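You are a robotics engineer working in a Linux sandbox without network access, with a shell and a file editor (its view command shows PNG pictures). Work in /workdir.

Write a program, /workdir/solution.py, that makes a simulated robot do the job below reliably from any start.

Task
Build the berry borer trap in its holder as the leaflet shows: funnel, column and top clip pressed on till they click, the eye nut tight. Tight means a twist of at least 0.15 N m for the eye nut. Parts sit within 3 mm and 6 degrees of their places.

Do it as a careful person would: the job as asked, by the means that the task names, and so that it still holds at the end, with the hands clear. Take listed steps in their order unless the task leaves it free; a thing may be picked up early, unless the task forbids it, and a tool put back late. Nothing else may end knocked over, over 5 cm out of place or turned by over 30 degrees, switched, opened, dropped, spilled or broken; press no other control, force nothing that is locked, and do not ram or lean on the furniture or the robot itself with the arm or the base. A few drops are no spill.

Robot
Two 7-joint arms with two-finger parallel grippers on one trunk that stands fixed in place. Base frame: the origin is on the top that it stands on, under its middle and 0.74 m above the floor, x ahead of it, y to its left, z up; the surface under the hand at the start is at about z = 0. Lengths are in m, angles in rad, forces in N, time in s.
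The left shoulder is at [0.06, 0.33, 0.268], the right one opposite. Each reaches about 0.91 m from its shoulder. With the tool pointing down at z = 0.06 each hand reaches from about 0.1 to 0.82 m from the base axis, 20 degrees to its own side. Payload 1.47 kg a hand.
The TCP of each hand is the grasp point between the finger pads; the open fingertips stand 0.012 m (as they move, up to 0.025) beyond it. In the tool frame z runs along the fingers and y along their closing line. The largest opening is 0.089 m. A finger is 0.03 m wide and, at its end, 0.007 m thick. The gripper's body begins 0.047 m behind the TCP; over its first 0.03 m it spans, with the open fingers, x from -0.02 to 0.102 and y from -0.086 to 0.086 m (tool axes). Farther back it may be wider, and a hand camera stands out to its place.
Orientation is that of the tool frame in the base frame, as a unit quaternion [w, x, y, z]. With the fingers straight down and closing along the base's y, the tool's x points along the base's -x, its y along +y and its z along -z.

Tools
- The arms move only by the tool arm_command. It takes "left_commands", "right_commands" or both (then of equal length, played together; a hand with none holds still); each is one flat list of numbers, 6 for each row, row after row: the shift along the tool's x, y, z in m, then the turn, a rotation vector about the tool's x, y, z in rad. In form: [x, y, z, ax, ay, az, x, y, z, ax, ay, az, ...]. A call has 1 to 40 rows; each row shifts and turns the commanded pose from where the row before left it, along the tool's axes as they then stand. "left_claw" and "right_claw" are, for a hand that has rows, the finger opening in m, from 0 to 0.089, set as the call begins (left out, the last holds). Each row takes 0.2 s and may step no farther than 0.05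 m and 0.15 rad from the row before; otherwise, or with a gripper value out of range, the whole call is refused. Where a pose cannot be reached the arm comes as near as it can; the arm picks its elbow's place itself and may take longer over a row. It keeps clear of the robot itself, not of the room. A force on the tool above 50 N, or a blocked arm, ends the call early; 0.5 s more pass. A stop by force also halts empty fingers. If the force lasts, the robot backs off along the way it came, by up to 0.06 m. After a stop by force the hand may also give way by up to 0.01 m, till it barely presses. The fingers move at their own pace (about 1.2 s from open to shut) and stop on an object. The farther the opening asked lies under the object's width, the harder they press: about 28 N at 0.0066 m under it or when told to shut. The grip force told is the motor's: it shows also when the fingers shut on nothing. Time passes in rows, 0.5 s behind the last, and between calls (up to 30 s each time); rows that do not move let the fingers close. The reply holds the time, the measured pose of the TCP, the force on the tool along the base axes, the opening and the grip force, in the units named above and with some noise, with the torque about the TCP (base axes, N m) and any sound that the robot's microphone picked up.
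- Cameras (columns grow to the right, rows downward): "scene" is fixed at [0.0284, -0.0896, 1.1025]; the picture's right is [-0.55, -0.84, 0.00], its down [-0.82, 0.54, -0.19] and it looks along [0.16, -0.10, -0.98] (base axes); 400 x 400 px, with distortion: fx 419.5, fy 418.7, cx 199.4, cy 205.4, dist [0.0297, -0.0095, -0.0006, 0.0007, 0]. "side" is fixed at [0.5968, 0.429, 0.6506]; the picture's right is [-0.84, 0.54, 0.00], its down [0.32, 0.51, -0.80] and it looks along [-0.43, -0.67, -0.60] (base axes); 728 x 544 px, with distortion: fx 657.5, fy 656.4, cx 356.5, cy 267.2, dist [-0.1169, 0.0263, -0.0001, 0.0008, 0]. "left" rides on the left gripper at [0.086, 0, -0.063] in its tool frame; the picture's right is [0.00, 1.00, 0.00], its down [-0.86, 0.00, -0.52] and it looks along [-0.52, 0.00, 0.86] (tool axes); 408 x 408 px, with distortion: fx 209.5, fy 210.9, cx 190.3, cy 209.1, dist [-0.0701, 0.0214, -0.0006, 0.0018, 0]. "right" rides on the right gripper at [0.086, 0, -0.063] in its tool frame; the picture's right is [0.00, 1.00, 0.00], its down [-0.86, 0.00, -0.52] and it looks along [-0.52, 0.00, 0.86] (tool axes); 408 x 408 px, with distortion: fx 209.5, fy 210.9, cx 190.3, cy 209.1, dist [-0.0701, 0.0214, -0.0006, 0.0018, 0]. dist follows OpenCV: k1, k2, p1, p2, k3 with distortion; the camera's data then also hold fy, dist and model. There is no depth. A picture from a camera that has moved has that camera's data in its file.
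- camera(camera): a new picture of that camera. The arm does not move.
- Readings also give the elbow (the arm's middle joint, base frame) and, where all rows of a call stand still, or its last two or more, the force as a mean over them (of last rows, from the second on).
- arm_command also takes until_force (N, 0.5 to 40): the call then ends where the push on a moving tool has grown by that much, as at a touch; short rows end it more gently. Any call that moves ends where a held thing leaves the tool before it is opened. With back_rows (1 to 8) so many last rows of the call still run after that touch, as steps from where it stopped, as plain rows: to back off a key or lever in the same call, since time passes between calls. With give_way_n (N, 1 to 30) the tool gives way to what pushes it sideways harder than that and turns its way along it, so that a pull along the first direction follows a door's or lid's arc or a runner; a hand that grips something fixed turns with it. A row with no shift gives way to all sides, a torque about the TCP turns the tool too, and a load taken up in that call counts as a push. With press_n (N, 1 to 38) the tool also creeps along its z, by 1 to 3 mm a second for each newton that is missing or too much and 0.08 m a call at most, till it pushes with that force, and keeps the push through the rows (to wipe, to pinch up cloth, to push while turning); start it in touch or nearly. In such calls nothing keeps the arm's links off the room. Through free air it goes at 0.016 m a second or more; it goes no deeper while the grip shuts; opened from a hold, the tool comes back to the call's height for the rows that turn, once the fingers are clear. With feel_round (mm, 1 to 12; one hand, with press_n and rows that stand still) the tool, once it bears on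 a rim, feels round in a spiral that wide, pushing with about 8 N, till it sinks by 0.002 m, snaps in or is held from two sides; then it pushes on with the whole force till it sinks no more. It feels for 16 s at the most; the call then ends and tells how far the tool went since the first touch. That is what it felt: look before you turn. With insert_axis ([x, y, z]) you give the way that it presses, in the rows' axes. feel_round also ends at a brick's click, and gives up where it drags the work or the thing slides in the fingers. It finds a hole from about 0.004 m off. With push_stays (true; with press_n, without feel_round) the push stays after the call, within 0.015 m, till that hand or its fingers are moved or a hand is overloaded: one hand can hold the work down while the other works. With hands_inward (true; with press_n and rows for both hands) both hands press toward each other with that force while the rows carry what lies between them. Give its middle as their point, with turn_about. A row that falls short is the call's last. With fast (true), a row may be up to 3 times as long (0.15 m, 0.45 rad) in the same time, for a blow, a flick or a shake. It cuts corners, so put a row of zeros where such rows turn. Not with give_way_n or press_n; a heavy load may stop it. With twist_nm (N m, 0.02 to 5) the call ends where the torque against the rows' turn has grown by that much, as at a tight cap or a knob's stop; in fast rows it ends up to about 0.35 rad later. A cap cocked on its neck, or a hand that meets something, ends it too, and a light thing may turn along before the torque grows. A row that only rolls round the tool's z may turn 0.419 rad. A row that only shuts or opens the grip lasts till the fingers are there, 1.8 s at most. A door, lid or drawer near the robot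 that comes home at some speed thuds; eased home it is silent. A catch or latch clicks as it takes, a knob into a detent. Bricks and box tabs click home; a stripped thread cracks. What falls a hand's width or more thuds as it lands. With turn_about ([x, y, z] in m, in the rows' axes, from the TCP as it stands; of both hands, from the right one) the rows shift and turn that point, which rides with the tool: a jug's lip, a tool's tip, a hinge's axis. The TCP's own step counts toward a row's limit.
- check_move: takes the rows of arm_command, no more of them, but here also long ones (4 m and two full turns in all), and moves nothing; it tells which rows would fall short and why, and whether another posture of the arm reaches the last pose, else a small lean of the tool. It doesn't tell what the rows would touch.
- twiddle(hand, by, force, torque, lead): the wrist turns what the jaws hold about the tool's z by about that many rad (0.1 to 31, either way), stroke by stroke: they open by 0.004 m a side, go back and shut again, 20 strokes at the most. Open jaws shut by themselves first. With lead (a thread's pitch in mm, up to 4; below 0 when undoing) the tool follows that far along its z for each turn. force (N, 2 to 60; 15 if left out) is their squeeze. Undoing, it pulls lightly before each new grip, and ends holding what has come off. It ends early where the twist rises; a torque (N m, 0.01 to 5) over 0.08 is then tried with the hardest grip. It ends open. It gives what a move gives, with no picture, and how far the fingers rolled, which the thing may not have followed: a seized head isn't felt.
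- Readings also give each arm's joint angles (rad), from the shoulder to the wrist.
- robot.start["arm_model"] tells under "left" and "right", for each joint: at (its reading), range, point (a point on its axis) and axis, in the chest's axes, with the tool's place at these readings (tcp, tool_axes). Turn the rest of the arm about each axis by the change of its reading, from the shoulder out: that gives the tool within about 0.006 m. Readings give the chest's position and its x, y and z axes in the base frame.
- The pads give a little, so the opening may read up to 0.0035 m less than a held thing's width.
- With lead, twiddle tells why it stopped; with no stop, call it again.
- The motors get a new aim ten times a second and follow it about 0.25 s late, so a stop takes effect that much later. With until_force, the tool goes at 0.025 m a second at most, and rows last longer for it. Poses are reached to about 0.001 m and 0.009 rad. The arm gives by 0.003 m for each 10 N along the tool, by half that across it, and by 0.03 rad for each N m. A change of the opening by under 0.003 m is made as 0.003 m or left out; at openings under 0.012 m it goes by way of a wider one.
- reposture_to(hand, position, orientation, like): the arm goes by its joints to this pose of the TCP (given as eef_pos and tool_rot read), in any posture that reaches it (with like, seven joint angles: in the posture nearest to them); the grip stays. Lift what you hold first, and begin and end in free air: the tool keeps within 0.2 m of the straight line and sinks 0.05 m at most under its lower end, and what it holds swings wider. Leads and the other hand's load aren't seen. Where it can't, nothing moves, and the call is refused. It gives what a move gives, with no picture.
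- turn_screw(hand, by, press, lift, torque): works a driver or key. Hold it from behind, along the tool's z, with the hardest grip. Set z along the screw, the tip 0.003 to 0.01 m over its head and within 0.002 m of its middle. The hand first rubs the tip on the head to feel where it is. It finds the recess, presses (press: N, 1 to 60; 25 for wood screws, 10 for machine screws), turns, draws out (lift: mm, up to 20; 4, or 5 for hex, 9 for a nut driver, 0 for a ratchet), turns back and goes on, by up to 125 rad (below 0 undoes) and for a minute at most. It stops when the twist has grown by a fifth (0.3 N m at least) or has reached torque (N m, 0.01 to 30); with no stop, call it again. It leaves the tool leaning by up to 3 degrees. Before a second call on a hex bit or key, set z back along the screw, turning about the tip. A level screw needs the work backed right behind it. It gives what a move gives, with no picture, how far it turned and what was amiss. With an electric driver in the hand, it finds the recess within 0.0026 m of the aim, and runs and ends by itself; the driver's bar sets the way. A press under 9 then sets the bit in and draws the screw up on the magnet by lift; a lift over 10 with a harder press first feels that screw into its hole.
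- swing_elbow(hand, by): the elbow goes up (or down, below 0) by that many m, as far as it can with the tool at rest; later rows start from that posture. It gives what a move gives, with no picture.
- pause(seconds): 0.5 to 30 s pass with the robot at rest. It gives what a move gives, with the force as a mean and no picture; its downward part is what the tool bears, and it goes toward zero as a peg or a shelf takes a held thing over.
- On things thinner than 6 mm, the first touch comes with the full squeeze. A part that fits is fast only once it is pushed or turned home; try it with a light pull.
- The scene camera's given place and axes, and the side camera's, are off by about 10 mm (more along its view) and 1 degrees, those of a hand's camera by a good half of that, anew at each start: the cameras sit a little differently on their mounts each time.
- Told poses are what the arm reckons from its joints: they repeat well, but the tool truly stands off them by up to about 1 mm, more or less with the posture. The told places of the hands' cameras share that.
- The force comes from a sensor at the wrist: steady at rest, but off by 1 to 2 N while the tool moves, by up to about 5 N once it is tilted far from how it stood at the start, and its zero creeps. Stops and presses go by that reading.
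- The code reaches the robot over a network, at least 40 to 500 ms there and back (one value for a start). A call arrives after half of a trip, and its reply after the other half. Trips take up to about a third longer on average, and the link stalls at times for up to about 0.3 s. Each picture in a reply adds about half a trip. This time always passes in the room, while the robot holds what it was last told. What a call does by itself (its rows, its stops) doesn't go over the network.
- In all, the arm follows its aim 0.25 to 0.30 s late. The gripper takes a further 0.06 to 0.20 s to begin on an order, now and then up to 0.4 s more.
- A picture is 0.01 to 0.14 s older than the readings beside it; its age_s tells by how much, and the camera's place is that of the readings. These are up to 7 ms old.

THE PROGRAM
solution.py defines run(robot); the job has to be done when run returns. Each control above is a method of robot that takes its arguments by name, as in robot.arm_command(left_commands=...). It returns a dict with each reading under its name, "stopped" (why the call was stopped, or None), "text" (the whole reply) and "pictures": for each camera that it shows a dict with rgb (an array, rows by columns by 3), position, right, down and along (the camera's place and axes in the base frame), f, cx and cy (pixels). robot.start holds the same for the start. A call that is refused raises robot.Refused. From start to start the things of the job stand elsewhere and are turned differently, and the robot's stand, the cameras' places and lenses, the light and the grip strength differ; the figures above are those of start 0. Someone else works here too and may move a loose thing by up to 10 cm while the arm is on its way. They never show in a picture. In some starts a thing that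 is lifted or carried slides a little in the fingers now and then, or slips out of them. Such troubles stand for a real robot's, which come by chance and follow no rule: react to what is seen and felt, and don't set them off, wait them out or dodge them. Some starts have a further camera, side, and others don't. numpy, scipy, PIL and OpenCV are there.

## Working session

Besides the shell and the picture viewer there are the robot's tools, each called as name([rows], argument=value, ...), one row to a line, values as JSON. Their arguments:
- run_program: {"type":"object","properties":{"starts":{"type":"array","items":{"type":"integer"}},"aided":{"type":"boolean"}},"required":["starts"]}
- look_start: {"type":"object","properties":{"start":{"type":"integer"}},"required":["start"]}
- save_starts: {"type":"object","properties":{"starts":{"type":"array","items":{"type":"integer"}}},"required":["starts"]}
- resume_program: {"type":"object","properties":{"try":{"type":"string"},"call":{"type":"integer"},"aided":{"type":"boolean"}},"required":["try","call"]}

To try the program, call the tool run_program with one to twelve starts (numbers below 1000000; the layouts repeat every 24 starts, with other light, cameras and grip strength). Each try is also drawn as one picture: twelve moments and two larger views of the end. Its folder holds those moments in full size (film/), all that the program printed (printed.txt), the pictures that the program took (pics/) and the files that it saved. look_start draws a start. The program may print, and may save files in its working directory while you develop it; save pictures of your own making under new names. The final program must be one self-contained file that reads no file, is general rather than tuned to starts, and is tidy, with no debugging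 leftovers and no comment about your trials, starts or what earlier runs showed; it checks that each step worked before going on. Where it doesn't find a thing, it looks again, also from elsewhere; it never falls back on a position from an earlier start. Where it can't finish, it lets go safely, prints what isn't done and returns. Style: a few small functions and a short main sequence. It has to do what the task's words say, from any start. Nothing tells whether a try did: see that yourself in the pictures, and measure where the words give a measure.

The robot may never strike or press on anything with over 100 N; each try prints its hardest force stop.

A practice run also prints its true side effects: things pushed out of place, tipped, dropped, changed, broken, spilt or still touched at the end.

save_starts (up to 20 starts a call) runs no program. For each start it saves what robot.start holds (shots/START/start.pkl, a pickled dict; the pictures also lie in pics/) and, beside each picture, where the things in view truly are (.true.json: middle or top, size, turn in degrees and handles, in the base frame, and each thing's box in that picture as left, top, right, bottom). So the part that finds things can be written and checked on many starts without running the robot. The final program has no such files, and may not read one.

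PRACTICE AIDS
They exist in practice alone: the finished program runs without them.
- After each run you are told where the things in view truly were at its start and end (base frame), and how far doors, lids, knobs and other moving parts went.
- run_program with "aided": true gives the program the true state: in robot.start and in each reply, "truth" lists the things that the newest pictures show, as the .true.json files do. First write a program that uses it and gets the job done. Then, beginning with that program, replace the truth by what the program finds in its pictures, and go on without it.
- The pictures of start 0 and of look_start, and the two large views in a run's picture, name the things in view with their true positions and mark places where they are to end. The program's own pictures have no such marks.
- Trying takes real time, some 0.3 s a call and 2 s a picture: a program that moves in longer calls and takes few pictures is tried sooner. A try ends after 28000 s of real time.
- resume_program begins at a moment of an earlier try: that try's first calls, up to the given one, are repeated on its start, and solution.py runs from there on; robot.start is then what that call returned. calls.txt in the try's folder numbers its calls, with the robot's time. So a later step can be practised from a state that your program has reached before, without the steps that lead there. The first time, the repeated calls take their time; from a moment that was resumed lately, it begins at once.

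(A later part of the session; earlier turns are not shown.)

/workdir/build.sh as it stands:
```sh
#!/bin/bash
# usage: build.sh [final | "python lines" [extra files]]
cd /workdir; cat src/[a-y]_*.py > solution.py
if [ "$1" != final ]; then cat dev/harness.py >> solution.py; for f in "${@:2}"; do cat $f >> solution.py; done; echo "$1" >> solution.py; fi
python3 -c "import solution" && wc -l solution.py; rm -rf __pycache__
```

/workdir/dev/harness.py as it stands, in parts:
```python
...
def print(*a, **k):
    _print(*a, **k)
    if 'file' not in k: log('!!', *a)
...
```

run_program(starts=[400,401,402,403,404,405,406,407,408,409,410,411])

```text
start 400: the program ran to its end; ended at 874 s after 437 calls; force stops 0; side effects: none; picture: runs/043_start400/film.png
truly, at the start (base frame, m): catch jar middle [0.339, -0.053, 0.031], turned 170.0 degrees; lift strainer middle [0.39, -0.21, 0.039], turned 120.0 degrees; trap vane middle [0.289, -0.444, 0.04], turned -87.0 degrees; trap vane middle [0.325, -0.442, 0.04], turned -87.0 degrees; trap vane middle [0.361, -0.441, 0.04], turned -87.0 degrees; trap vane middle [0.397, -0.439, 0.04], turned -87.0 degrees; lure vial middle [0.379, -0.139, 0.026], turned -85.0 degrees; rain roof middle [0.272, -0.656, 0.016], turned -37.0 degrees; trap funnel middle [0.137, 0.046, 0.038], turned 6.0 degrees; slotted column middle [0.152, -0.236, 0.018], turned -49.0 degrees; top clip middle [0.233, -0.086, 0.029], turned 115.0 degrees; eye nut middle [0.298, 0.075, 0.008], turned -37.0 degrees; leaflet middle [0.599, -0.229, 0.133], turned -78.0 degrees
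truly, at the end (base frame, m): catch jar middle [0.291, -0.229, 0.039], turned -179.0 degrees; lift strainer middle [0.29, -0.23, 0.051], turned 91.0 degrees; trap vane middle [0.253, -0.229, 0.146], turned 1.0 degrees; trap vane middle [0.29, -0.191, 0.146], turned 91.0 degrees; trap vane middle [0.328, -0.228, 0.146], turned 1.0 degrees; trap vane middle [0.291, -0.266, 0.146], turned -89.0 degrees; lure vial middle [0.292, -0.228, 0.184], turned -115.0 degrees; rain roof middle [0.291, -0.229, 0.219], turned 50.0 degrees; trap funnel middle [0.291, -0.229, 0.098], turned 1.0 degrees; slotted column middle [0.291, -0.229, 0.153], turned 1.0 degrees; top clip middle [0.291, -0.229, 0.214], turned 1.0 degrees; eye nut middle [0.291, -0.229, 0.253], turned -11.0 degrees
the left hand got no hold of the column

start 401: the program ran to its end; ended at 992 s after 477 calls; force stops 0; side effects: none; picture: runs/043_start401/film.png
truly, at the start (base frame, m): catch jar middle [0.376, 0.128, 0.031], turned -146.0 degrees; lift strainer middle [0.326, -0.05, 0.039], turned -96.0 degrees; trap vane middle [0.243, -0.387, 0.04], turned -93.0 degrees; trap vane middle [0.279, -0.389, 0.04], turned -93.0 degrees; trap vane middle [0.315, -0.39, 0.04], turned -93.0 degrees; trap vane middle [0.351, -0.392, 0.04], turned -93.0 degrees; lure vial middle [0.193, -0.087, 0.026], turned -66.0 degrees; rain roof middle [0.111, -0.501, 0.016], turned 23.0 degrees; trap funnel middle [0.135, 0.122, 0.038], turned -97.0 degrees; slotted column middle [0.328, -0.28, 0.018], turned 116.0 degrees; top clip middle [0.251, -0.002, 0.029], turned 163.0 degrees; eye nut middle [0.353, 0.211, 0.008], turned 96.0 degrees; leaflet middle [0.57, -0.098, 0.133], turned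 -83.0 degrees
truly, at the end (base frame, m): catch jar middle [0.264, -0.173, 0.039], turned 176.0 degrees; lift strainer middle [0.264, -0.173, 0.051], turned -95.0 degrees; trap vane middle [0.301, -0.176, 0.146], turned 175.0 degrees; trap vane middle [0.267, -0.136, 0.146], turned -94.0 degrees; trap vane middle [0.227, -0.17, 0.146], turned 176.0 degrees; trap vane middle [0.261, -0.211, 0.146], turned 85.0 degrees; lure vial middle [0.264, -0.172, 0.184], turned -106.0 degrees; rain roof middle [0.264, -0.173, 0.219], turned 114.0 degrees; trap funnel middle [0.264, -0.173, 0.098], turned -95.0 degrees; slotted column middle [0.264, -0.173, 0.153], turned 86.0 degrees; top clip middle [0.264, -0.173, 0.214], turned 176.0 degrees; eye nut middle [0.264, -0.173, 0.253], turned 42.0 degrees
the vane is not where it was
the right hand got no hold of the vane

start 402: the program ran to its end; ended at 889 s after 453 calls; force stops 0; side effects: none; picture: runs/043_start402/film.png
truly, at the start (base frame, m): catch jar middle [0.134, -0.077, 0.031], turned 42.0 degrees; lift strainer middle [0.297, 0.131, 0.039], turned -10.0 degrees; trap vane middle [0.27, -0.287, 0.04], turned -88.0 degrees; trap vane middle [0.306, -0.286, 0.04], turned -88.0 degrees; trap vane middle [0.342, -0.285, 0.04], turned -88.0 degrees; trap vane middle [0.378, -0.284, 0.04], turned -88.0 degrees; lure vial middle [0.374, -0.073, 0.026], turned -30.0 degrees; rain roof middle [0.219, -0.431, 0.016], turned -114.0 degrees; trap funnel middle [0.074, 0.149, 0.038], turned 10.0 degrees; slotted column middle [0.511, -0.269, 0.018], turned 115.0 degrees; top clip middle [0.242, -0.179, 0.029], turned -163.0 degrees; eye nut middle [0.318, 0.022, 0.008], turned 70.0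 degrees; leaflet middle [0.569, 0.046, 0.133], turned -93.0 degrees
truly, at the end (base frame, m): catch jar middle [0.275, -0.072, 0.039], turned 90.0 degrees; trap vane middle [0.276, -0.109, 0.146], turned -90.0 degrees; trap vane middle [0.238, -0.072, 0.146], turned 1.0 degrees; trap vane middle [0.275, -0.034, 0.146], turned -89.0 degrees; trap vane middle [0.312, -0.071, 0.146], turned 1.0 degrees; lure vial middle [0.275, -0.071, 0.184], turned -28.0 degrees; rain roof middle [0.276, -0.071, 0.219], turned -143.0 degrees; trap funnel middle [0.275, -0.072, 0.098], turned 1.0 degrees; slotted column middle [0.275, -0.072, 0.153], turned 90.0 degrees; top clip middle [0.275, -0.072, 0.214], turned -90.0 degrees; eye nut middle [0.275, -0.072, 0.253], turned -58.0 degrees
the left hand got no hold of the catch jar
the catch jar is not where it was

start 403: the program ran to its end; ended at 965 s after 423 calls; force stops 0; side effects: none; picture: runs/043_start403/film.png
truly, at the start (base frame, m): catch jar middle [0.423, -0.217, 0.031], turned -54.0 degrees; lift strainer middle [0.141, -0.089, 0.039], turned -77.0 degrees; trap vane middle [0.496, -0.304, 0.04], turned -39.0 degrees; trap vane middle [0.518, -0.275, 0.04], turned -39.0 degrees; trap vane middle [0.541, -0.247, 0.04], turned -39.0 degrees; trap vane middle [0.564, -0.219, 0.04], turned -39.0 degrees; lure vial middle [0.57, -0.159, 0.026], turned 142.0 degrees; rain roof middle [0.433, -0.41, 0.016], turned 28.0 degrees; trap funnel middle [0.07, 0.126, 0.038], turned 125.0 degrees; slotted column middle [0.472, -0.116, 0.018], turned 20.0 degrees; top clip middle [0.691, -0.337, 0.029], turned -160.0 degrees; eye nut middle [0.356, -0.047, 0.008], turned -60.0 degrees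; leaflet middle [0.524, 0.063, 0.133], turned -40.0 degrees
truly, at the end (base frame, m): catch jar middle [0.335, -0.16, 0.039], turned -40.0 degrees; lift strainer middle [0.335, -0.161, 0.051], turned -41.0 degrees; trap vane middle [0.359, -0.132, 0.146], turned 50.0 degrees; trap vane middle [0.307, -0.137, 0.146], turned -40.0 degrees; trap vane middle [0.311, -0.189, 0.146], turned 50.0 degrees; trap vane middle [0.364, -0.185, 0.146], turned -40.0 degrees; lure vial middle [0.334, -0.16, 0.184], turned 153.0 degrees; rain roof middle [0.335, -0.16, 0.219], turned 79.0 degrees; trap funnel middle [0.335, -0.16, 0.098], turned 140.0 degrees; slotted column middle [0.335, -0.16, 0.153], turned 140.0 degrees; top clip middle [0.335, -0.16, 0.214], turned -130.0 degrees; eye nut middle [0.335, -0.16, 0.253], turned 80.0 degrees; leaflet middle [0.524, 0.063, 0.133], turned -40.0 degrees

start 404: the program ran to its end; ended at 822 s after 452 calls; force stops 0; side effects: none; picture: runs/043_start404/film.png
truly, at the start (base frame, m): catch jar middle [0.202, -0.062, 0.031], turned 160.0 degrees; lift strainer middle [0.447, -0.28, 0.039], turned -103.0 degrees; trap vane middle [0.272, -0.467, 0.04], turned -92.0 degrees; trap vane middle [0.308, -0.469, 0.04], turned -92.0 degrees; trap vane middle [0.344, -0.47, 0.04], turned -92.0 degrees; trap vane middle [0.38, -0.471, 0.04], turned -92.0 degrees; lure vial middle [0.356, -0.251, 0.026], turned -158.0 degrees; rain roof middle [0.268, -0.636, 0.016], turned -87.0 degrees; trap funnel middle [0.324, 0.085, 0.038], turned -83.0 degrees; slotted column middle [0.421, -0.15, 0.018], turned 25.0 degrees; top clip middle [0.412, -0.355, 0.029], turned -22.0 degrees; eye nut middle [0.402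, -0.066, 0.008], turned 70.0 degrees; leaflet middle [0.626, -0.335, 0.133], turned -86.0 degrees
truly, at the end (base frame, m): catch jar middle [0.291, -0.253, 0.039], turned 176.0 degrees; lift strainer middle [0.291, -0.253, 0.051], turned -94.0 degrees; trap vane middle [0.288, -0.291, 0.146], turned -94.0 degrees; trap vane middle [0.253, -0.251, 0.146], turned -4.0 degrees; trap vane middle [0.293, -0.216, 0.146], turned -94.0 degrees; trap vane middle [0.328, -0.256, 0.146], turned -4.0 degrees; lure vial middle [0.291, -0.254, 0.184], turned -158.0 degrees; rain roof middle [0.291, -0.254, 0.219], turned 2.0 degrees; trap funnel middle [0.291, -0.253, 0.098], turned -94.0 degrees; slotted column middle [0.291, -0.253, 0.153], turned 86.0 degrees; top clip middle [0.291, -0.253, 0.214], turned 86.0 degrees; eye nut middle [0.291, -0.253, 0.253], turned 14.0 degrees

start 405: the program ran to its end; ended at 971 s after 477 calls; force stops 0; side effects: none; picture: runs/043_start405/film.png
truly, at the start (base frame, m): catch jar middle [0.404, -0.216, 0.031], turned 92.0 degrees; lift strainer middle [0.215, -0.078, 0.039], turned 106.0 degrees; trap vane middle [0.71, -0.064, 0.04], turned -3.0 degrees; trap vane middle [0.712, -0.028, 0.04], turned -3.0 degrees; trap vane middle [0.714, 0.008, 0.04], turned -3.0 degrees; trap vane middle [0.716, 0.044, 0.04], turned -3.0 degrees; lure vial middle [0.38, -0.043, 0.026], turned 167.0 degrees; rain roof middle [0.868, -0.231, 0.016], turned -103.0 degrees; trap funnel middle [0.265, 0.169, 0.038], turned 79.0 degrees; slotted column middle [0.7, -0.186, 0.018], turned -20.0 degrees; top clip middle [0.42, -0.141, 0.029], turned -92.0 degrees; eye nut middle [0.049, -0.192, 0.008], turned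 8.0 degrees; leaflet middle [0.624, 0.211, 0.133], turned -11.0 degrees
truly, at the end (base frame, m): catch jar middle [0.496, -0.042, 0.039], turned 86.0 degrees; lift strainer middle [0.497, -0.042, 0.051], turned 85.0 degrees; trap vane middle [0.459, -0.039, 0.146], turned -5.0 degrees; trap vane middle [0.493, -0.079, 0.146], turned 85.0 degrees; trap vane middle [0.533, -0.045, 0.146], turned 175.0 degrees; trap vane middle [0.499, -0.005, 0.146], turned -95.0 degrees; lure vial middle [0.496, -0.041, 0.184], turned 147.0 degrees; rain roof middle [0.496, -0.042, 0.219], turned 76.0 degrees; trap funnel middle [0.496, -0.042, 0.098], turned 85.0 degrees; slotted column middle [0.496, -0.042, 0.153], turned -95.0 degrees; top clip middle [0.496, -0.042, 0.214], turned -95.0 degrees; eye nut middle [0.496, -0.042, 0.253], turned 155.0 degrees; leaflet middle [0.646, 0.198, 0.133], turned -9.0 degrees
the vane is not where it was
the vane offers no grip

start 406: the program ran to its end; ended at 883 s after 456 calls; force stops 0; side effects: none; picture: runs/043_start406/film.png
truly, at the start (base frame, m): catch jar middle [0.128, -0.036, 0.031], turned 60.0 degrees; lift strainer middle [0.247, -0.038, 0.039], turned 142.0 degrees; trap vane middle [0.276, -0.362, 0.04], turned -83.0 degrees; trap vane middle [0.311, -0.357, 0.04], turned -83.0 degrees; trap vane middle [0.347, -0.353, 0.04], turned -83.0 degrees; trap vane middle [0.383, -0.349, 0.04], turned -83.0 degrees; lure vial middle [0.189, -0.28, 0.026], turned -90.0 degrees; rain roof middle [0.512, -0.432, 0.016], turned -3.0 degrees; trap funnel middle [0.191, 0.122, 0.038], turned 11.0 degrees; slotted column middle [0.359, -0.225, 0.018], turned -69.0 degrees; top clip middle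 [0.208, -0.487, 0.029], turned -29.0 degrees; eye nut middle [0.314, 0.049, 0.008], turned -87.0 degrees; leaflet middle [0.559, -0.022, 0.133], turned -68.0 degrees
truly, at the end (base frame, m): catch jar middle [0.262, -0.147, 0.039], turned -175.0 degrees; lift strainer middle [0.262, -0.146, 0.051], turned 95.0 degrees; trap vane middle [0.299, -0.144, 0.146], turned -175.0 degrees; trap vane middle [0.259, -0.11, 0.146], turned -85.0 degrees; trap vane middle [0.225, -0.15, 0.146], turned 5.0 degrees; trap vane middle [0.265, -0.184, 0.146], turned -85.0 degrees; lure vial middle [0.263, -0.146, 0.184], turned -135.0 degrees; rain roof middle [0.262, -0.147, 0.219], turned 65.0 degrees; trap funnel middle [0.262, -0.147, 0.098], turned 5.0 degrees; slotted column middle [0.262, -0.147, 0.153], turned 95.0 degrees; eye nut middle [0.262, -0.147, 0.253], turned 54.0 degrees
the top clip catches 10 mm above its seat

start 407: the program ran to its end; ended at 846 s after 408 calls; force stops 0; side effects: none; picture: runs/043_start407/film.png
truly, at the start (base frame, m): catch jar middle [0.089, 0.05, 0.031], turned 160.0 degrees; lift strainer middle [0.102, -0.182, 0.039], turned 14.0 degrees; trap vane middle [0.279, -0.355, 0.04], turned -86.0 degrees; trap vane middle [0.315, -0.353, 0.04], turned -86.0 degrees; trap vane middle [0.351, -0.351, 0.04], turned -86.0 degrees; trap vane middle [0.387, -0.348, 0.04], turned -86.0 degrees; lure vial middle [0.244, -0.06, 0.026], turned 163.0 degrees; rain roof middle [0.29, -0.555, 0.016], turned -96.0 degrees; trap funnel middle [0.338, 0.111, 0.038], turned -79.0 degrees; slotted column middle [0.401, -0.065, 0.018], turned 83.0 degrees; top clip middle [0.372, -0.247, 0.029], turned -34.0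 degrees; eye nut middle [0.193, 0.069, 0.008], turned -90.0 degrees; leaflet middle [0.593, -0.091, 0.133], turned -99.0 degrees
truly, at the end (base frame, m): catch jar middle [0.276, -0.14, 0.039], turned -178.0 degrees; lift strainer middle [0.275, -0.14, 0.051], turned 1.0 degrees; trap vane middle [0.277, -0.177, 0.146], turned -88.0 degrees; trap vane middle [0.238, -0.141, 0.146], turned 1.0 degrees; trap vane middle [0.275, -0.103, 0.146], turned -88.0 degrees; trap vane middle [0.313, -0.139, 0.146], turned 2.0 degrees; lure vial middle [0.276, -0.141, 0.184], turned 134.0 degrees; rain roof middle [0.277, -0.14, 0.219], turned -12.0 degrees; trap funnel middle [0.276, -0.14, 0.098], turned -88.0 degrees; slotted column middle [0.276, -0.14, 0.153], turned 92.0 degrees; top clip middle [0.276, -0.14, 0.214], turned 2.0 degrees; eye nut middle [0.276, -0.14, 0.253], turned 34.0 degrees

start 408: the program ran to its end; ended at 907 s after 456 calls; force stops 0; side effects: none; picture: runs/043_start408/film.png
truly, at the start (base frame, m): catch jar middle [0.076, -0.177, 0.031], turned -82.0 degrees; lift strainer middle [0.363, -0.137, 0.039], turned -136.0 degrees; trap vane middle [0.261, -0.43, 0.04], turned -92.0 degrees; trap vane middle [0.297, -0.431, 0.04], turned -92.0 degrees; trap vane middle [0.333, -0.432, 0.04], turned -92.0 degrees; trap vane middle [0.369, -0.434, 0.04], turned -92.0 degrees; lure vial middle [0.215, -0.116, 0.026], turned -127.0 degrees; rain roof middle [0.27, -0.628, 0.016], turned 155.0 degrees; trap funnel middle [0.296, 0.083, 0.038], turned 99.0 degrees; slotted column middle [0.392, -0.321, 0.018], turned 104.0 degrees; top clip middle [0.189, -0.304, 0.029], turned -143.0 degrees; eye nut middle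 [0.247, -0.065, 0.008], turned 54.0 degrees; leaflet middle [0.579, -0.318, 0.133], turned -103.0 degrees
truly, at the end (base frame, m): catch jar middle [0.28, -0.215, 0.039], turned -93.0 degrees; lift strainer middle [0.28, -0.216, 0.051], turned 176.0 degrees; trap vane middle [0.282, -0.178, 0.146], turned 86.0 degrees; trap vane middle [0.318, -0.218, 0.146], turned -4.0 degrees; trap vane middle [0.277, -0.252, 0.146], turned 86.0 degrees; trap vane middle [0.242, -0.213, 0.146], turned -3.0 degrees; lure vial middle [0.28, -0.215, 0.184], turned -150.0 degrees; rain roof middle [0.28, -0.215, 0.219], turned -132.0 degrees; trap funnel middle [0.28, -0.215, 0.098], turned 86.0 degrees; slotted column middle [0.28, -0.215, 0.153], turned -94.0 degrees; top clip middle [0.28, -0.215, 0.214], turned -94.0 degrees; eye nut middle [0.28, -0.215, 0.253], turned 15.0 degrees

start 409: the program ran to its end; ended at 859 s after 436 calls; force stops 0; side effects: none; picture: runs/043_start409/film.png
truly, at the start (base frame, m): catch jar middle [0.177, 0.011, 0.031], turned -22.0 degrees; lift strainer middle [0.057, 0.216, 0.039], turned 144.0 degrees; trap vane middle [0.307, -0.252, 0.04], turned -87.0 degrees; trap vane middle [0.343, -0.25, 0.04], turned -87.0 degrees; trap vane middle [0.379, -0.249, 0.04], turned -87.0 degrees; trap vane middle [0.415, -0.247, 0.04], turned -87.0 degrees; lure vial middle [0.241, -0.018, 0.026], turned 30.0 degrees; rain roof middle [0.307, -0.48, 0.016], turned 66.0 degrees; trap funnel middle [0.387, 0.308, 0.038], turned -46.0 degrees; slotted column middle [0.444, -0.117, 0.018], turned 145.0 degrees; top clip middle [0.262, -0.15, 0.029], turned -2.0 degrees; eye nut middle [0.391, 0.028, 0.008],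 turned 109.0 degrees; leaflet middle [0.636, -0.017, 0.133], turned -79.0 degrees
truly, at the end (base frame, m): catch jar middle [0.307, -0.037, 0.039], turned -89.0 degrees; lift strainer middle [0.308, -0.037, 0.051], turned 1.0 degrees; trap vane middle [0.307, 0.0, 0.146], turned -88.0 degrees; trap vane middle [0.27, -0.038, 0.146], turned 1.0 degrees; trap vane middle [0.308, -0.074, 0.146], turned -89.0 degrees; trap vane middle [0.344, -0.036, 0.146], turned 1.0 degrees; lure vial middle [0.306, -0.036, 0.184], turned 8.0 degrees; rain roof middle [0.307, -0.036, 0.219], turned 160.0 degrees; trap funnel middle [0.307, -0.037, 0.098], turned -89.0 degrees; slotted column middle [0.307, -0.037, 0.153], turned -179.0 degrees; top clip middle [0.307, -0.037, 0.214], turned 1.0 degrees; eye nut middle [0.307, -0.037, 0.253], turned 139.0 degrees

start 410: the program ran to its end; ended at 1079 s after 475 calls; force stops 0; side effects: none; picture: runs/043_start410/film.png
truly, at the start (base frame, m): catch jar middle [0.054, 0.123, 0.031], turned -124.0 degrees; lift strainer middle [0.231, -0.133, 0.039], turned -46.0 degrees; trap vane middle [0.271, -0.454, 0.04], turned -91.0 degrees; trap vane middle [0.307, -0.454, 0.04], turned -91.0 degrees; trap vane middle [0.343, -0.455, 0.04], turned -91.0 degrees; trap vane middle [0.379, -0.456, 0.04], turned -91.0 degrees; lure vial middle [0.222, -0.247, 0.026], turned 33.0 degrees; rain roof middle [0.307, -0.609, 0.016], turned 71.0 degrees; trap funnel middle [0.374, 0.024, 0.038], turned -143.0 degrees; slotted column middle [0.386, -0.335, 0.018], turned -73.0 degrees; top clip middle [0.41, -0.201, 0.029], turned -16.0 degrees; eye nut middle [0.085, 0.03, 0.008], turned 1.0 degrees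; leaflet middle [0.599, -0.317, 0.133], turned -83.0 degrees
truly, at the end (base frame, m): catch jar middle [0.287, -0.239, 0.039], turned -93.0 degrees; lift strainer middle [0.288, -0.239, 0.051], turned -2.0 degrees; trap vane middle [0.285, -0.277, 0.146], turned -93.0 degrees; trap vane middle [0.25, -0.237, 0.146], turned -3.0 degrees; trap vane middle [0.289, -0.202, 0.146], turned -93.0 degrees; trap vane middle [0.325, -0.241, 0.146], turned 178.0 degrees; lure vial middle [0.287, -0.239, 0.184], turned 30.0 degrees; rain roof middle [0.287, -0.238, 0.219], turned 115.0 degrees; trap funnel middle [0.287, -0.239, 0.098], turned 177.0 degrees; slotted column middle [0.287, -0.239, 0.153], turned 87.0 degrees; top clip middle [0.287, -0.239, 0.214], turned -4.0 degrees; eye nut middle [0.287, -0.239, 0.253], turned 91.0 degrees

start 411: the program ran to its end; ended at 980 s after 442 calls; force stops 0; side effects: none; picture: runs/043_start411/film.png
truly, at the start (base frame, m): catch jar middle [0.135, 0.021, 0.031], turned -76.0 degrees; lift strainer middle [0.46, 0.141, 0.039], turned -175.0 degrees; trap vane middle [0.326, -0.395, 0.04], turned -85.0 degrees; trap vane middle [0.362, -0.392, 0.04], turned -85.0 degrees; trap vane middle [0.398, -0.389, 0.04], turned -85.0 degrees; trap vane middle [0.434, -0.386, 0.04], turned -85.0 degrees; lure vial middle [0.434, -0.115, 0.026], turned 143.0 degrees; rain roof middle [0.359, -0.606, 0.016], turned 24.0 degrees; trap funnel middle [0.29, 0.083, 0.038], turned 123.0 degrees; slotted column middle [0.281, -0.335, 0.018], turned -177.0 degrees; top clip middle [0.19, -0.444, 0.029], turned -45.0 degrees; eye nut middle [0.42, -0.047, 0.008], turned -158.0 degrees; leaflet middle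 [0.605, -0.26, 0.133], turned -89.0 degrees
truly, at the end (base frame, m): catch jar middle [0.32, -0.18, 0.039], turned -87.0 degrees; lift strainer middle [0.32, -0.179, 0.051], turned -177.0 degrees; trap vane middle [0.357, -0.178, 0.146], turned 3.0 degrees; trap vane middle [0.322, -0.217, 0.146], turned -87.0 degrees; trap vane middle [0.283, -0.182, 0.146], turned 3.0 degrees; trap vane middle [0.318, -0.143, 0.146], turned -86.0 degrees; lure vial middle [0.32, -0.18, 0.184], turned 149.0 degrees; rain roof middle [0.32, -0.179, 0.219], turned 74.0 degrees; trap funnel middle [0.32, -0.18, 0.098], turned 93.0 degrees; slotted column middle [0.32, -0.18, 0.153], turned 93.0 degrees; top clip middle [0.32, -0.18, 0.214], turned 93.0 degrees; eye nut middle [0.32, -0.18, 0.253], turned 142.0 degrees; leaflet middle [0.605, -0.26, 0.133], turned -89.0 degrees
the column was moved into the open
```

View /workdir/runs/043_start402/film.png

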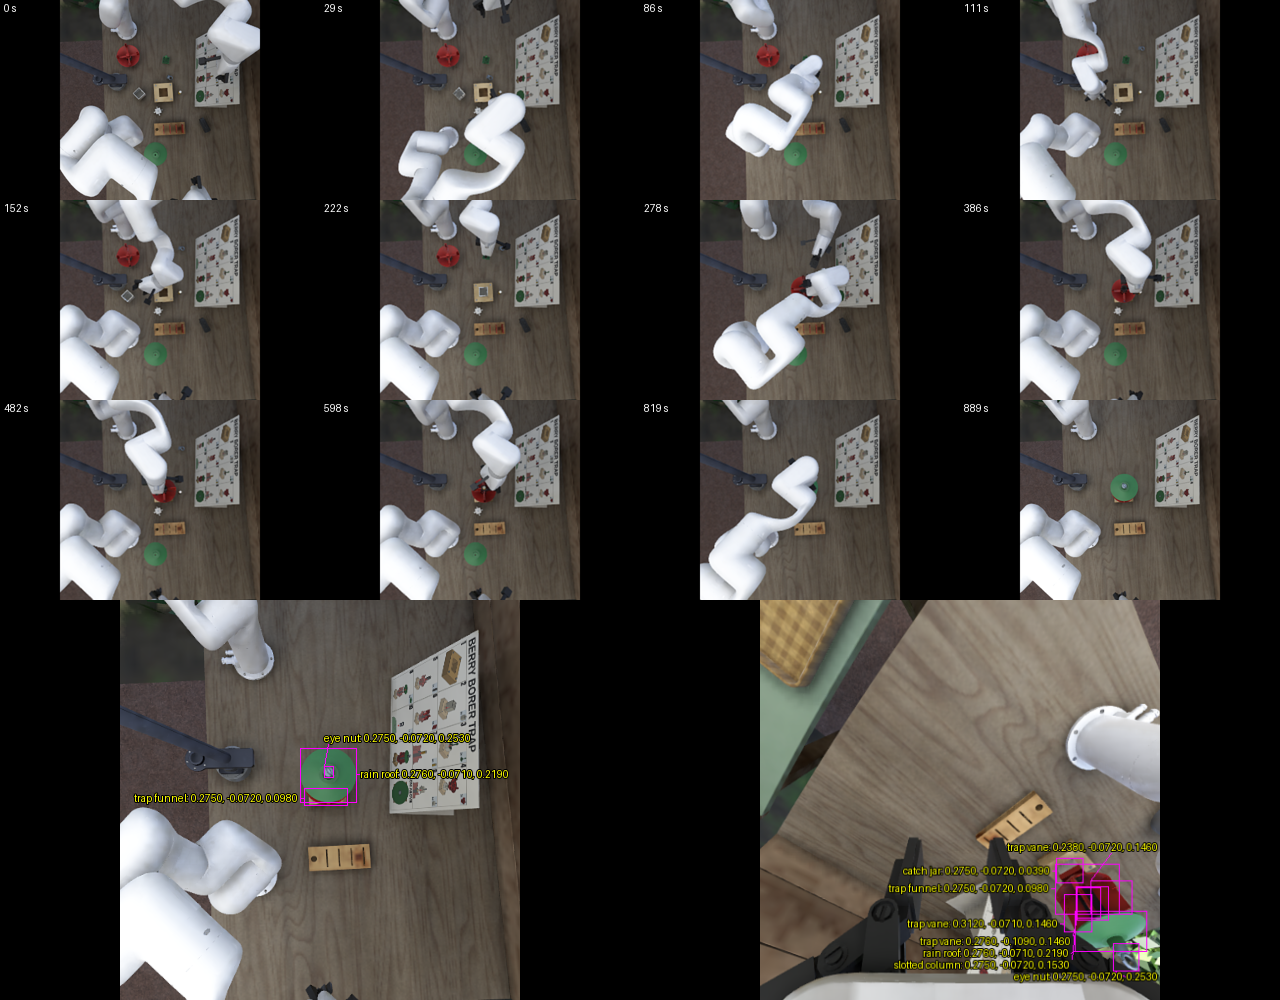

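View /workdir/runs/043_start405/film.png

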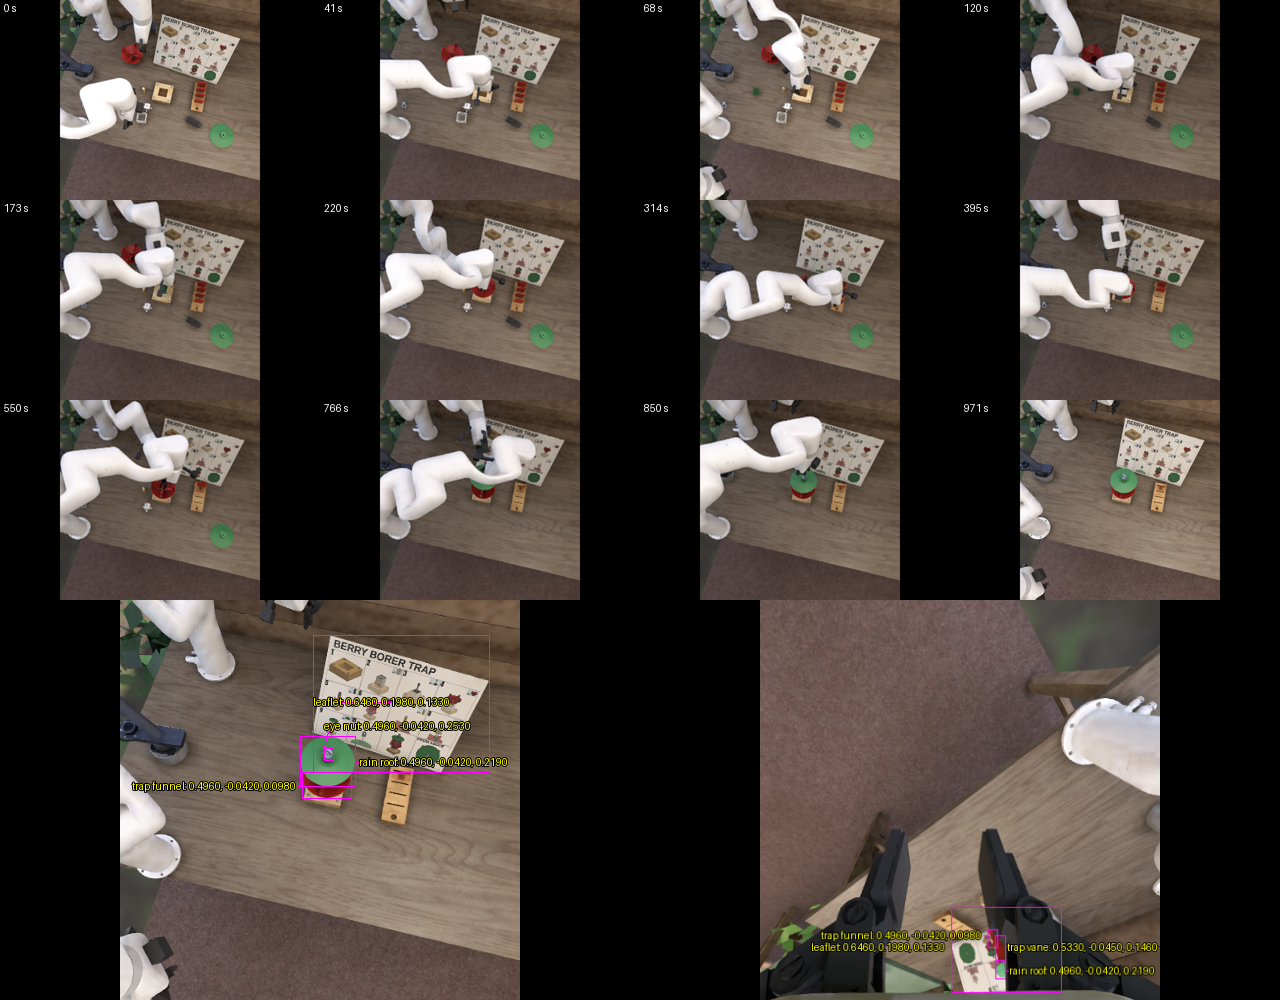

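```bash
cd /workdir && cp solution.py old/solution_043.py && ls runs/043_start405 runs/043_start405/film && ls runs/043_start405/pics | wc -l && ls runs/043_start405/pics | tail -8 && head -c 1500 runs/043_start405/calls.txt
```

```text
runs/043_start405:
calls.txt
film
film.png
pics
printed.txt
solution.py

runs/043_start405/film:
00_0s.png
01_41s.png
02_68s.png
03_120s.png
04_173s.png
05_220s.png
06_314s.png
07_395s.png
08_550s.png
09_766s.png
10_850s.png
11_971s.png
258
478_left.json
478_left.png
479_right.json
479_right.png
526_left.json
526_left.png
527_right.json
527_right.png
1 1.5 s arm_command
2 3.3 s arm_command
3 7.9 s reposture_to
4 8.0 s camera
5 12.1 s reposture_to
6 12.3 s camera
7 15.1 s reposture_to
8 15.2 s camera
9 18.0 s reposture_to
10 18.1 s camera
11 24.4 s reposture_to
12 24.6 s camera
13 26.9 s reposture_to
14 27.0 s camera
15 29.8 s reposture_to
16 30.0 s camera
17 35.8 s reposture_to
18 35.9 s camera
19 40.9 s reposture_to
20 41.1 s camera
21 43.9 s reposture_to
22 46.5 s reposture_to
23 46.7 s camera
24 48.9 s reposture_to
25 49.0 s camera
26 51.0 s reposture_to
27 51.2 s camera
28 53.7 s reposture_to
29 56.2 s reposture_to
30 56.3 s camera
31 58.4 s reposture_to
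32 58.6 s camera
33 62.6 s reposture_to
34 65.7 s reposture_to
35 67.5 s reposture_to
36 67.7 s camera
37 70.7 s reposture_to
38 70.9 s camera
39 77.2 s reposture_to
40 80.4 s reposture_to
41 80.6 s camera
42 84.3 s reposture_to
43 84.5 s camera
44 101.3 s arm_command
45 103.1 s reposture_to
46 103.3 s camera
47 104.5 s arm_command
48 107.6 s arm_command
49 109.6 s arm_command
50 111.1 s arm_command
51 112.5 s reposture_to
52 113.9 s reposture_to
53 116.9 s reposture_to
54 120.0 s reposture_to
55 120.1 s camera
56 120.4 s camera
57 122.7 s arm_command
58 122.8 s camera
59 125.9 s reposture_to
60 129.3 s reposture_to
61 129.4 s camera
62 129.7 s camera
63 131.9 s arm_command
64 136.9 s arm_command
65 138.2 s arm_command
66 139.5 s arm_command
67 139.7 s camera
68 140.0 s camera
69 142.6 s arm_command
70 144.8 s reposture_to
71 144.9 s camera
72 146.1 s arm_command
73 1
```

```bash
cd /workdir && cat > tmp/lf.py <<'E'
import cv2,glob,numpy as np
fs=sorted(glob.glob('runs/043_start405/film/*.png'))
im=[cv2.imread(f) for f in fs]
print(im[0].shape)
t=im[0][70:130,310:365]
for f,i in zip(fs,im):
    r=cv2.matchTemplate(i,t,cv2.TM_CCOEFF_NORMED); print(f,cv2.minMaxLoc(r)[1::2])
E
python3 tmp/lf.py; cat dev/harness.py; cat tmp/ev.sh
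```

```text
(400, 640, 3)
runs/043_start405/film/00_0s.png (1.0, (310, 70))
runs/043_start405/film/01_41s.png (0.5384254455566406, (310, 70))
runs/043_start405/film/02_68s.png (0.48483335971832275, (349, 54))
runs/043_start405/film/03_120s.png (0.46576276421546936, (349, 54))
runs/043_start405/film/04_173s.png (0.44269490242004395, (356, 59))
runs/043_start405/film/05_220s.png (0.4425690770149231, (356, 59))
runs/043_start405/film/06_314s.png (0.9164454340934753, (316, 76))
runs/043_start405/film/07_395s.png (0.47724345326423645, (316, 76))
runs/043_start405/film/08_550s.png (0.39424481987953186, (395, 69))
runs/043_start405/film/09_766s.png (0.4192453920841217, (180, 125))
runs/043_start405/film/10_850s.png (0.38468456268310547, (395, 69))
runs/043_start405/film/11_971s.png (0.9243658781051636, (316, 76))


# ================================================================ dev harness (not in the final program)
import json, pickle, time, os, sys, traceback, glob
np.set_printoptions(precision=4, suppress=True, linewidth=200)
KIND_OF = {v.name: v for v in list(globals().values()) if isinstance(v, Kind)}
DEV = dict(resume=None, stop=None, n=0, parts=[], cases=0, after=None, t0=time.process_time())
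_trace = None
def log(*a):
    global _trace
    if _trace is None: _trace = open('trace.txt', 'w')
    print(*a, file=_trace, flush=True)
def stack_names():
    return '>'.join(f.name for f in traceback.extract_stack()[:-2] if f.name in globals() or f.name in dir(Arm) + dir(Cell))
class Tap:
    def __init__(s, robot): s.robot, s.start, s.Refused = robot, robot.start, robot.Refused
    def __getattr__(s, name):
        f = getattr(s.robot, name)
        def g(**k):
            who = stack_names().split('mount>')[-1].split('survey>')[-1].replace('>go_to_any>travel','>go').replace('>glide','').replace('persist>', '').replace('set_part>', '').replace('>go_by_joints', '').replace('>run_joints', '').replace('>_dev_steer', '').replace('>call', '').replace('>steer', '').replace('>find_way>go_by_joints', '')
            hand = k.get('hand') or k.get('camera') or ('left' if 'left_commands' in k else 'right')
            opts = {a: (np.round(b, 4).tolist() if not isinstance(b, str) else b) for a, b in k.items() if a not in ('hand', 'camera', 'position', 'orientation', 'like') and 'commands' not in a}
            rows = np.reshape(k.get(hand + '_commands', []), (-1, 6))
            if len(rows) > 1 or rows.any(): opts['rows'] = f"{len(rows)}:{(rows.sum(0)[:3] * 1000).round(1).tolist()}{(rows.sum(0)[3:] / DEG).round(1).tolist()}"
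            cpu = time.process_time() - DEV.get('cpu', 0); last = DEV.get('last', s.start)
            leg = dict(hand=hand, left=last['left_joint angles'], right=last['right_joint angles'], like=k.get('like'), w=(last['left_width'], last['right_width']))
            try: r = f(**k)
            except s.robot.Refused as e:
                if name == 'reposture_to': print(json.dumps(dict(leg, refused=str(e))), file=open('legs.txt', 'a'))
                log('   REFUSED', name, hand, who, str(e)[:160]); raise
            finally: DEV['cpu'] = time.process_time()
            if name == 'reposture_to': print(json.dumps(dict(leg, dt=r['clock'] - last['clock'] - min(cpu, 30), got=r[hand + '_joint angles'])), file=open('legs.txt', 'a'))
            if name != 'camera': DEV['last'] = r
            DEV['n'] += 1
            extra = ''
            if name != 'camera':
                extra = f"t{r['clock']:.0f} p{(np.array(r[hand + '_eef_pos']) * 1000).round(1).tolist()} w{r[hand + '_width'] * 1000:.1f} F{r[hand + '_force']}" + (f" T{r[hand + '_wrist_torque']}" if 'twist_nm' in k or name == 'twiddle' else '')
                notes = [l for l in r['text'].splitlines() if not l.startswith(('left_', 'right_', 'chest', 'clock', 'truth')) and 'joints allow' not in l]
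                extra += ' ' + ' | '.join(notes).replace("the force on the tool changed by as much as was asked; the commanded pose now lies on the row's line, as far along as the tool got",'FORCE')[:260]
            log(DEV['n'], name[:6], hand[0].upper(), who, opts or '', extra)
            return r
        return g
_view_init = View.__init__
def _init(self, picture, mount, robot_balls):
    _view_init(self, picture, mount, robot_balls)
    self.raw = dict({k: v for k, v in picture.items() if k != 'rgb'}, png=cv2.imencode('.png', picture['rgb'])[1], balls=robot_balls, n=DEV['n'])
View.__init__ = _init
def snapshot(cell, extra=()):
    every = list({id(t): t for t in cell.things + cell.room + cell.trap + DEV['parts'] + list(extra)}.values())
    ix = lambda ts: [every.index(t) for t in ts]
    return dict(every=[(t.name, t.pose.copy()) for t in every], things=ix(cell.things), room=ix(cell.room), trap=ix(cell.trap), parts=ix(DEV['parts']), extra=ix(extra),
                slots=cell.slots, state={k: v for k, v in cell.state.items() if k != 'pictures'}, n=DEV['n'],
                arms=[dict(mount=a.camera.found.copy(), bench=a.camera.bench_colour, load=every.index(a.load) if a.load else None, hold=a.hold, aim=a.aim, failures=list(a.failures)) for a in cell.arms])
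def restore(cell, s):
    every = [Thing(KIND_OF[n], T.copy()) for n, T in s['every']]
    cell.things, cell.room, cell.trap, DEV['parts'], extra = ([every[i] for i in s[k]] for k in ('things', 'room', 'trap', 'parts', 'extra'))
    cell.slots = s['slots']
    for a, d in zip(cell.arms, s['arms']):
        a.camera.found, a.load, a.hold, a.aim, a.failures = d['mount'].copy(), None if d['load'] is None else every[d['load']], d['hold'], d['aim'], d['failures']
        a.camera.bench_colour = d.get('bench', np.array([4.7, 0.1, 0.17]))
    return extra
def pack(cell, views): return [dict(v.raw, arm=[a.camera for a in cell.arms].index(v.camera), drift=v.drift.found.copy()) for v in views]
def case(kind, cell, part, views, call, **more):
    d = dict(kind=kind, before=snapshot(cell, [part]), views=pack(cell, views), who=stack_names(), **more)
    before, t = part.pose.copy(), time.process_time()
    DEV['ratings'] = []
    result = call()
    d.update(after=snapshot(cell, [part]), result=result, drifts=[v.drift.found.copy() for v in views], ratings=DEV['ratings'])
    DEV['cases'] += 1
    pickle.dump(d, open(f"case{DEV['cases']:03d}.pkl", 'wb'))
    D = inv(before) @ part.pose
    log(f"   CASE {DEV['cases']} {kind} {part.name}: {result} ratings {np.round(DEV['ratings'], 2).tolist()} moved {((part.middle - apply(before, part.kind.shape.middle)) * 1000).round(1).tolist()} turned {(turn_of(D) / DEG).round(1).tolist()} cpu {time.process_time() - t:.1f}")
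    return result
_search = search
def search(*a, **k):
    r = _search(*a, **k); DEV.setdefault('ratings', []).append(r); return r
_see_again, _see_load, _is_seated, _survey, _mount, _run, _find = Cell.see_again, Cell.see_load, is_seated, Cell.survey, mount, run, Cell.find
Cell.see_again = lambda cell, part, views: case('again', cell, part, views, lambda: _see_again(cell, part, views))
Cell.see_load = lambda cell, arm, views: case('load', cell, arm.load, views, lambda: _see_load(cell, arm, views))
def is_seated(cell, step, part, views): return case('seated', cell, part, views, lambda: _is_seated(cell, step, part, views), step=DEV['step'])
_seek, _best_sighting = Cell.seek, best_sighting
def _dev_find(cell, kind, views):
    DEV['ratings'] = []; DEV['views'] = views; DEV['cell'] = cell
    thing = _find(cell, kind, views)
    log(f"   FOUND {thing.name} at {(thing.middle * 1000).round().tolist()} lean {lean_of(thing.pose) / DEG:.0f} best {max(DEV['ratings'], default=0):.2f} of {len(DEV['ratings'])}")
    return thing
Cell.find = _dev_find
def best_sighting(kind, places, spots, views, others):
    t, cell = time.process_time(), DEV['cell']
    rating, thing = _best_sighting(kind, places, spots, views, others)
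    if thing:
        DEV['cases'] += 1; s = snapshot(cell, [thing]); views = views[:3] + views[3:][-9:]
        pickle.dump(dict(kind='find', before=s, after=s, views=pack(cell, views), drifts=[v.drift.found.copy() for v in views], places=places, spots=spots, result=None, ratings=[rating], who=''), open(f"case{DEV['cases']:03d}.pkl", 'wb'))
        log(f"   CASE {DEV['cases']} SIGHT {kind.name} {rating:.2f} at {(thing.middle * 1000).round().tolist()} lean {lean_of(thing.pose) / DEG:.0f} spots {len(spots)} cpu {time.process_time() - t:.0f}")
    return rating, thing
_steer, _grasp = Arm.steer, grasp
def grasp(arm, part, grip):
    _grasp(arm, part, grip)
    if DEV.get('drop') and id(part) not in DEV.setdefault('dropped', set()):
        DEV['dropped'].add(id(part)); rng = DEV.setdefault('rng', np.random.default_rng(int(1e6 * abs(part.middle[0])) + DEV.get('seed', 0)))
        DEV['fuse'] = rng.choice([1, 1, 2, 2, 2, 3, 3, 4]) if rng.random() < DEV['drop'].get(part.name, DEV['drop'].get('*', 0)) else 0
def _dev_steer(arm, goal, control, **k):
    r = _steer(arm, goal, control, **k)
    if DEV.get('fuse') and arm.load and not arm.other.load:
        DEV['fuse'] -= 1
        if not DEV['fuse']:
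            print(f"DROP {arm.load.name} from {(arm.load.middle * 1000).round().tolist()}")
            arm.open(arm.reading('width') + 0.012); arm.glide(arm.aim @ shift(z=-0.02)); arm.open(0)
    return r
Arm.steer = _dev_steer
def _dev_survey(cell, kinds):
    if DEV['resume']:
        restore(cell, DEV['snap']); DEV['parts'].sort(key=lambda p: cell.trap.index(p) if p in cell.trap else 99)
    else:
        DEV['parts'] = _survey(cell, kinds)
        pickle.dump(dict(kind='survey', before=snapshot(cell, cell.trap), after=snapshot(cell, cell.trap), views=pack(cell, DEV['views']), drifts=[v.drift.found.copy() for v in DEV['views']], result=None, ratings=[], who=''), open('case000.pkl', 'wb'))
        log('   MOUNTS', [(a.camera.found * a.camera.spread * [1e3, 1e3, 1e3, 57, 57, 57]).round(1).tolist() for a in cell.arms])
    return DEV['parts']
Cell.survey = _dev_survey
class Halt(BaseException): pass
ALL_STEPS = list(STEPS)
def mount(cell, step, part):
    i = DEV['step'] = ALL_STEPS.index(step)
    if DEV['resume'] and i < DEV['resume'][1]: return
    DEV['cell'] = cell
    pickle.dump(snapshot(cell), open(f'snap{i:02d}.pkl', 'wb'))
    log(f"== STEP {i} {step.kind.name} after call {DEV['n']} clock {cell.state['clock']:.0f} cpu {time.process_time() - DEV['t0']:.0f}")
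    if DEV['stop'] == i:
        if DEV['after']: DEV['after'](cell, step, part)
        raise Halt
    return _mount(cell, step, part)
_print = print
def print(*a, **k):
    _print(*a, **k)
    if 'file' not in k: log('!!', *a)
def run(robot):
    tap = Tap(robot)
    if DEV['resume']:
        folder, i, *end = DEV['resume']
        DEV['snap'] = pickle.load(open(glob.glob(f'/workdir/runs/{folder}*/snap' + ('end' if end else f'{i:02d}') + '.pkl')[0], 'rb'))
        tap.start = dict(DEV['snap']['state'], **robot.start); DEV['n'] = DEV['snap']['n']; DEV['step'] = i
        if i: globals()['clear_holder'] = lambda *a: None
    try: _run(tap)
    except Halt: pass
    except Exception:
        log(traceback.format_exc()); raise
    finally:
        log(f"== END calls {DEV['n']} cpu {time.process_time() - DEV['t0']:.0f}")
        if 'cell' in DEV: pickle.dump(snapshot(DEV['cell']), open('snapend.pkl', 'wb'))
# ev.sh RUN [from pattern] [to pattern]: events only
sed -n "/${2:-FOUND leaflet}/,/${3:-== END}/p" /workdir/runs/$1/trace.txt | grep -E "CASE|!!|STEP|thud|blocked" | sed 's/ratings //; s/cpu.*//; s/spots.*//; s/>_dev_steer//' | cut -c1-${W:-170}
```

```bash
cd /workdir && cat > tmp/lf.py <<'E'
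import cv2,glob,numpy as np
fs=sorted(glob.glob('runs/043_start405/film/*.png'))
im=[cv2.resize(cv2.imread(f)[10:210,220:520],None,fx=1.5,fy=1.5) for f in fs[:8]]
for i,f in zip(im,fs):
    cv2.putText(i,f.split('/')[-1],(5,290),0,0.6,(0,255,255),2)
    cv2.drawMarker(i,(int((480-220)*1.5),int((75-10)*1.5)),(255,0,255),0,10)
cv2.imwrite('/tmp/a.png',np.vstack([np.hstack(im[0:3]),np.hstack(im[3:6]),np.hstack(im[6:8]+[im[0]*0])]))
E
python3 tmp/lf.py; ls runs/043_start405/pics | head -70 | tr '\n' ' '; cat runs/043_start405/pics/$(ls runs/043_start405/pics | grep json | sed -n 10p)
```

```text
000_left.json 000_left.png 000_right.json 000_right.png 000_scene.json 000_scene.png 000_side.json 000_side.png 005_left.json 005_left.png 007_right.json 007_right.png 010_left.json 010_left.png 012_right.json 012_right.png 015_left.json 015_left.png 017_right.json 017_right.png 020_left.json 020_left.png 023_right.json 023_right.png 026_right.json 026_right.png 030_left.json 030_left.png 032_left.json 032_left.png 034_left.json 034_left.png 038_right.json 038_right.png 040_right.json 040_right.png 045_left.json 045_left.png 048_left.json 048_left.png 052_right.json 052_right.png 055_right.json 055_right.png 059_right.json 059_right.png 071_left.json 071_left.png 072_right.json 072_right.png 074_left.json 074_left.png 078_left.json 078_left.png 079_right.json 079_right.png 085_left.json 085_left.png 086_right.json 086_right.png 090_right.json 090_right.png 100_left.json 100_left.png 101_right.json 101_right.png 104_left.json 104_left.png 108_left.json 108_left.png {"position": [0.2372, -0.2303, 0.462], "right": [-0.2995, 0.9541, 0.0008], "down": [0.8165, 0.2558, 0.5175], "along": [0.4936, 0.1557, -0.8557], "f": 209.5, "cx": 190.3, "cy": 209.1, "fy": 210.9, "dist": [-0.0701, 0.0214,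 -0.0006, 0.0018, 0], "model": "radial", "age_s": 0.083}
```

View /tmp/a.png

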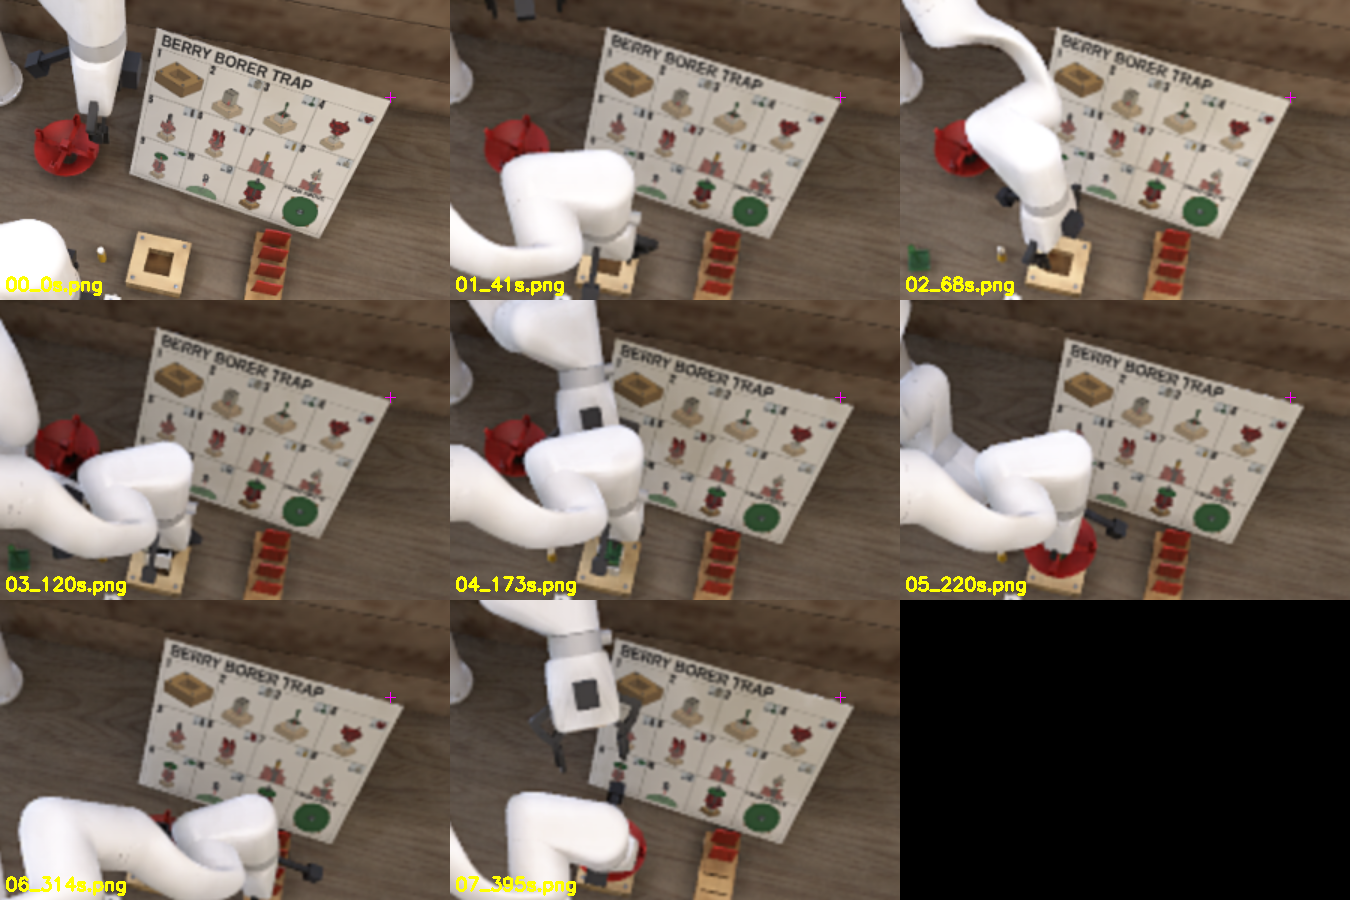

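```bash
cd /workdir && ./build.sh "DEV['stop']=2"
```

```text
1942 solution.py
```

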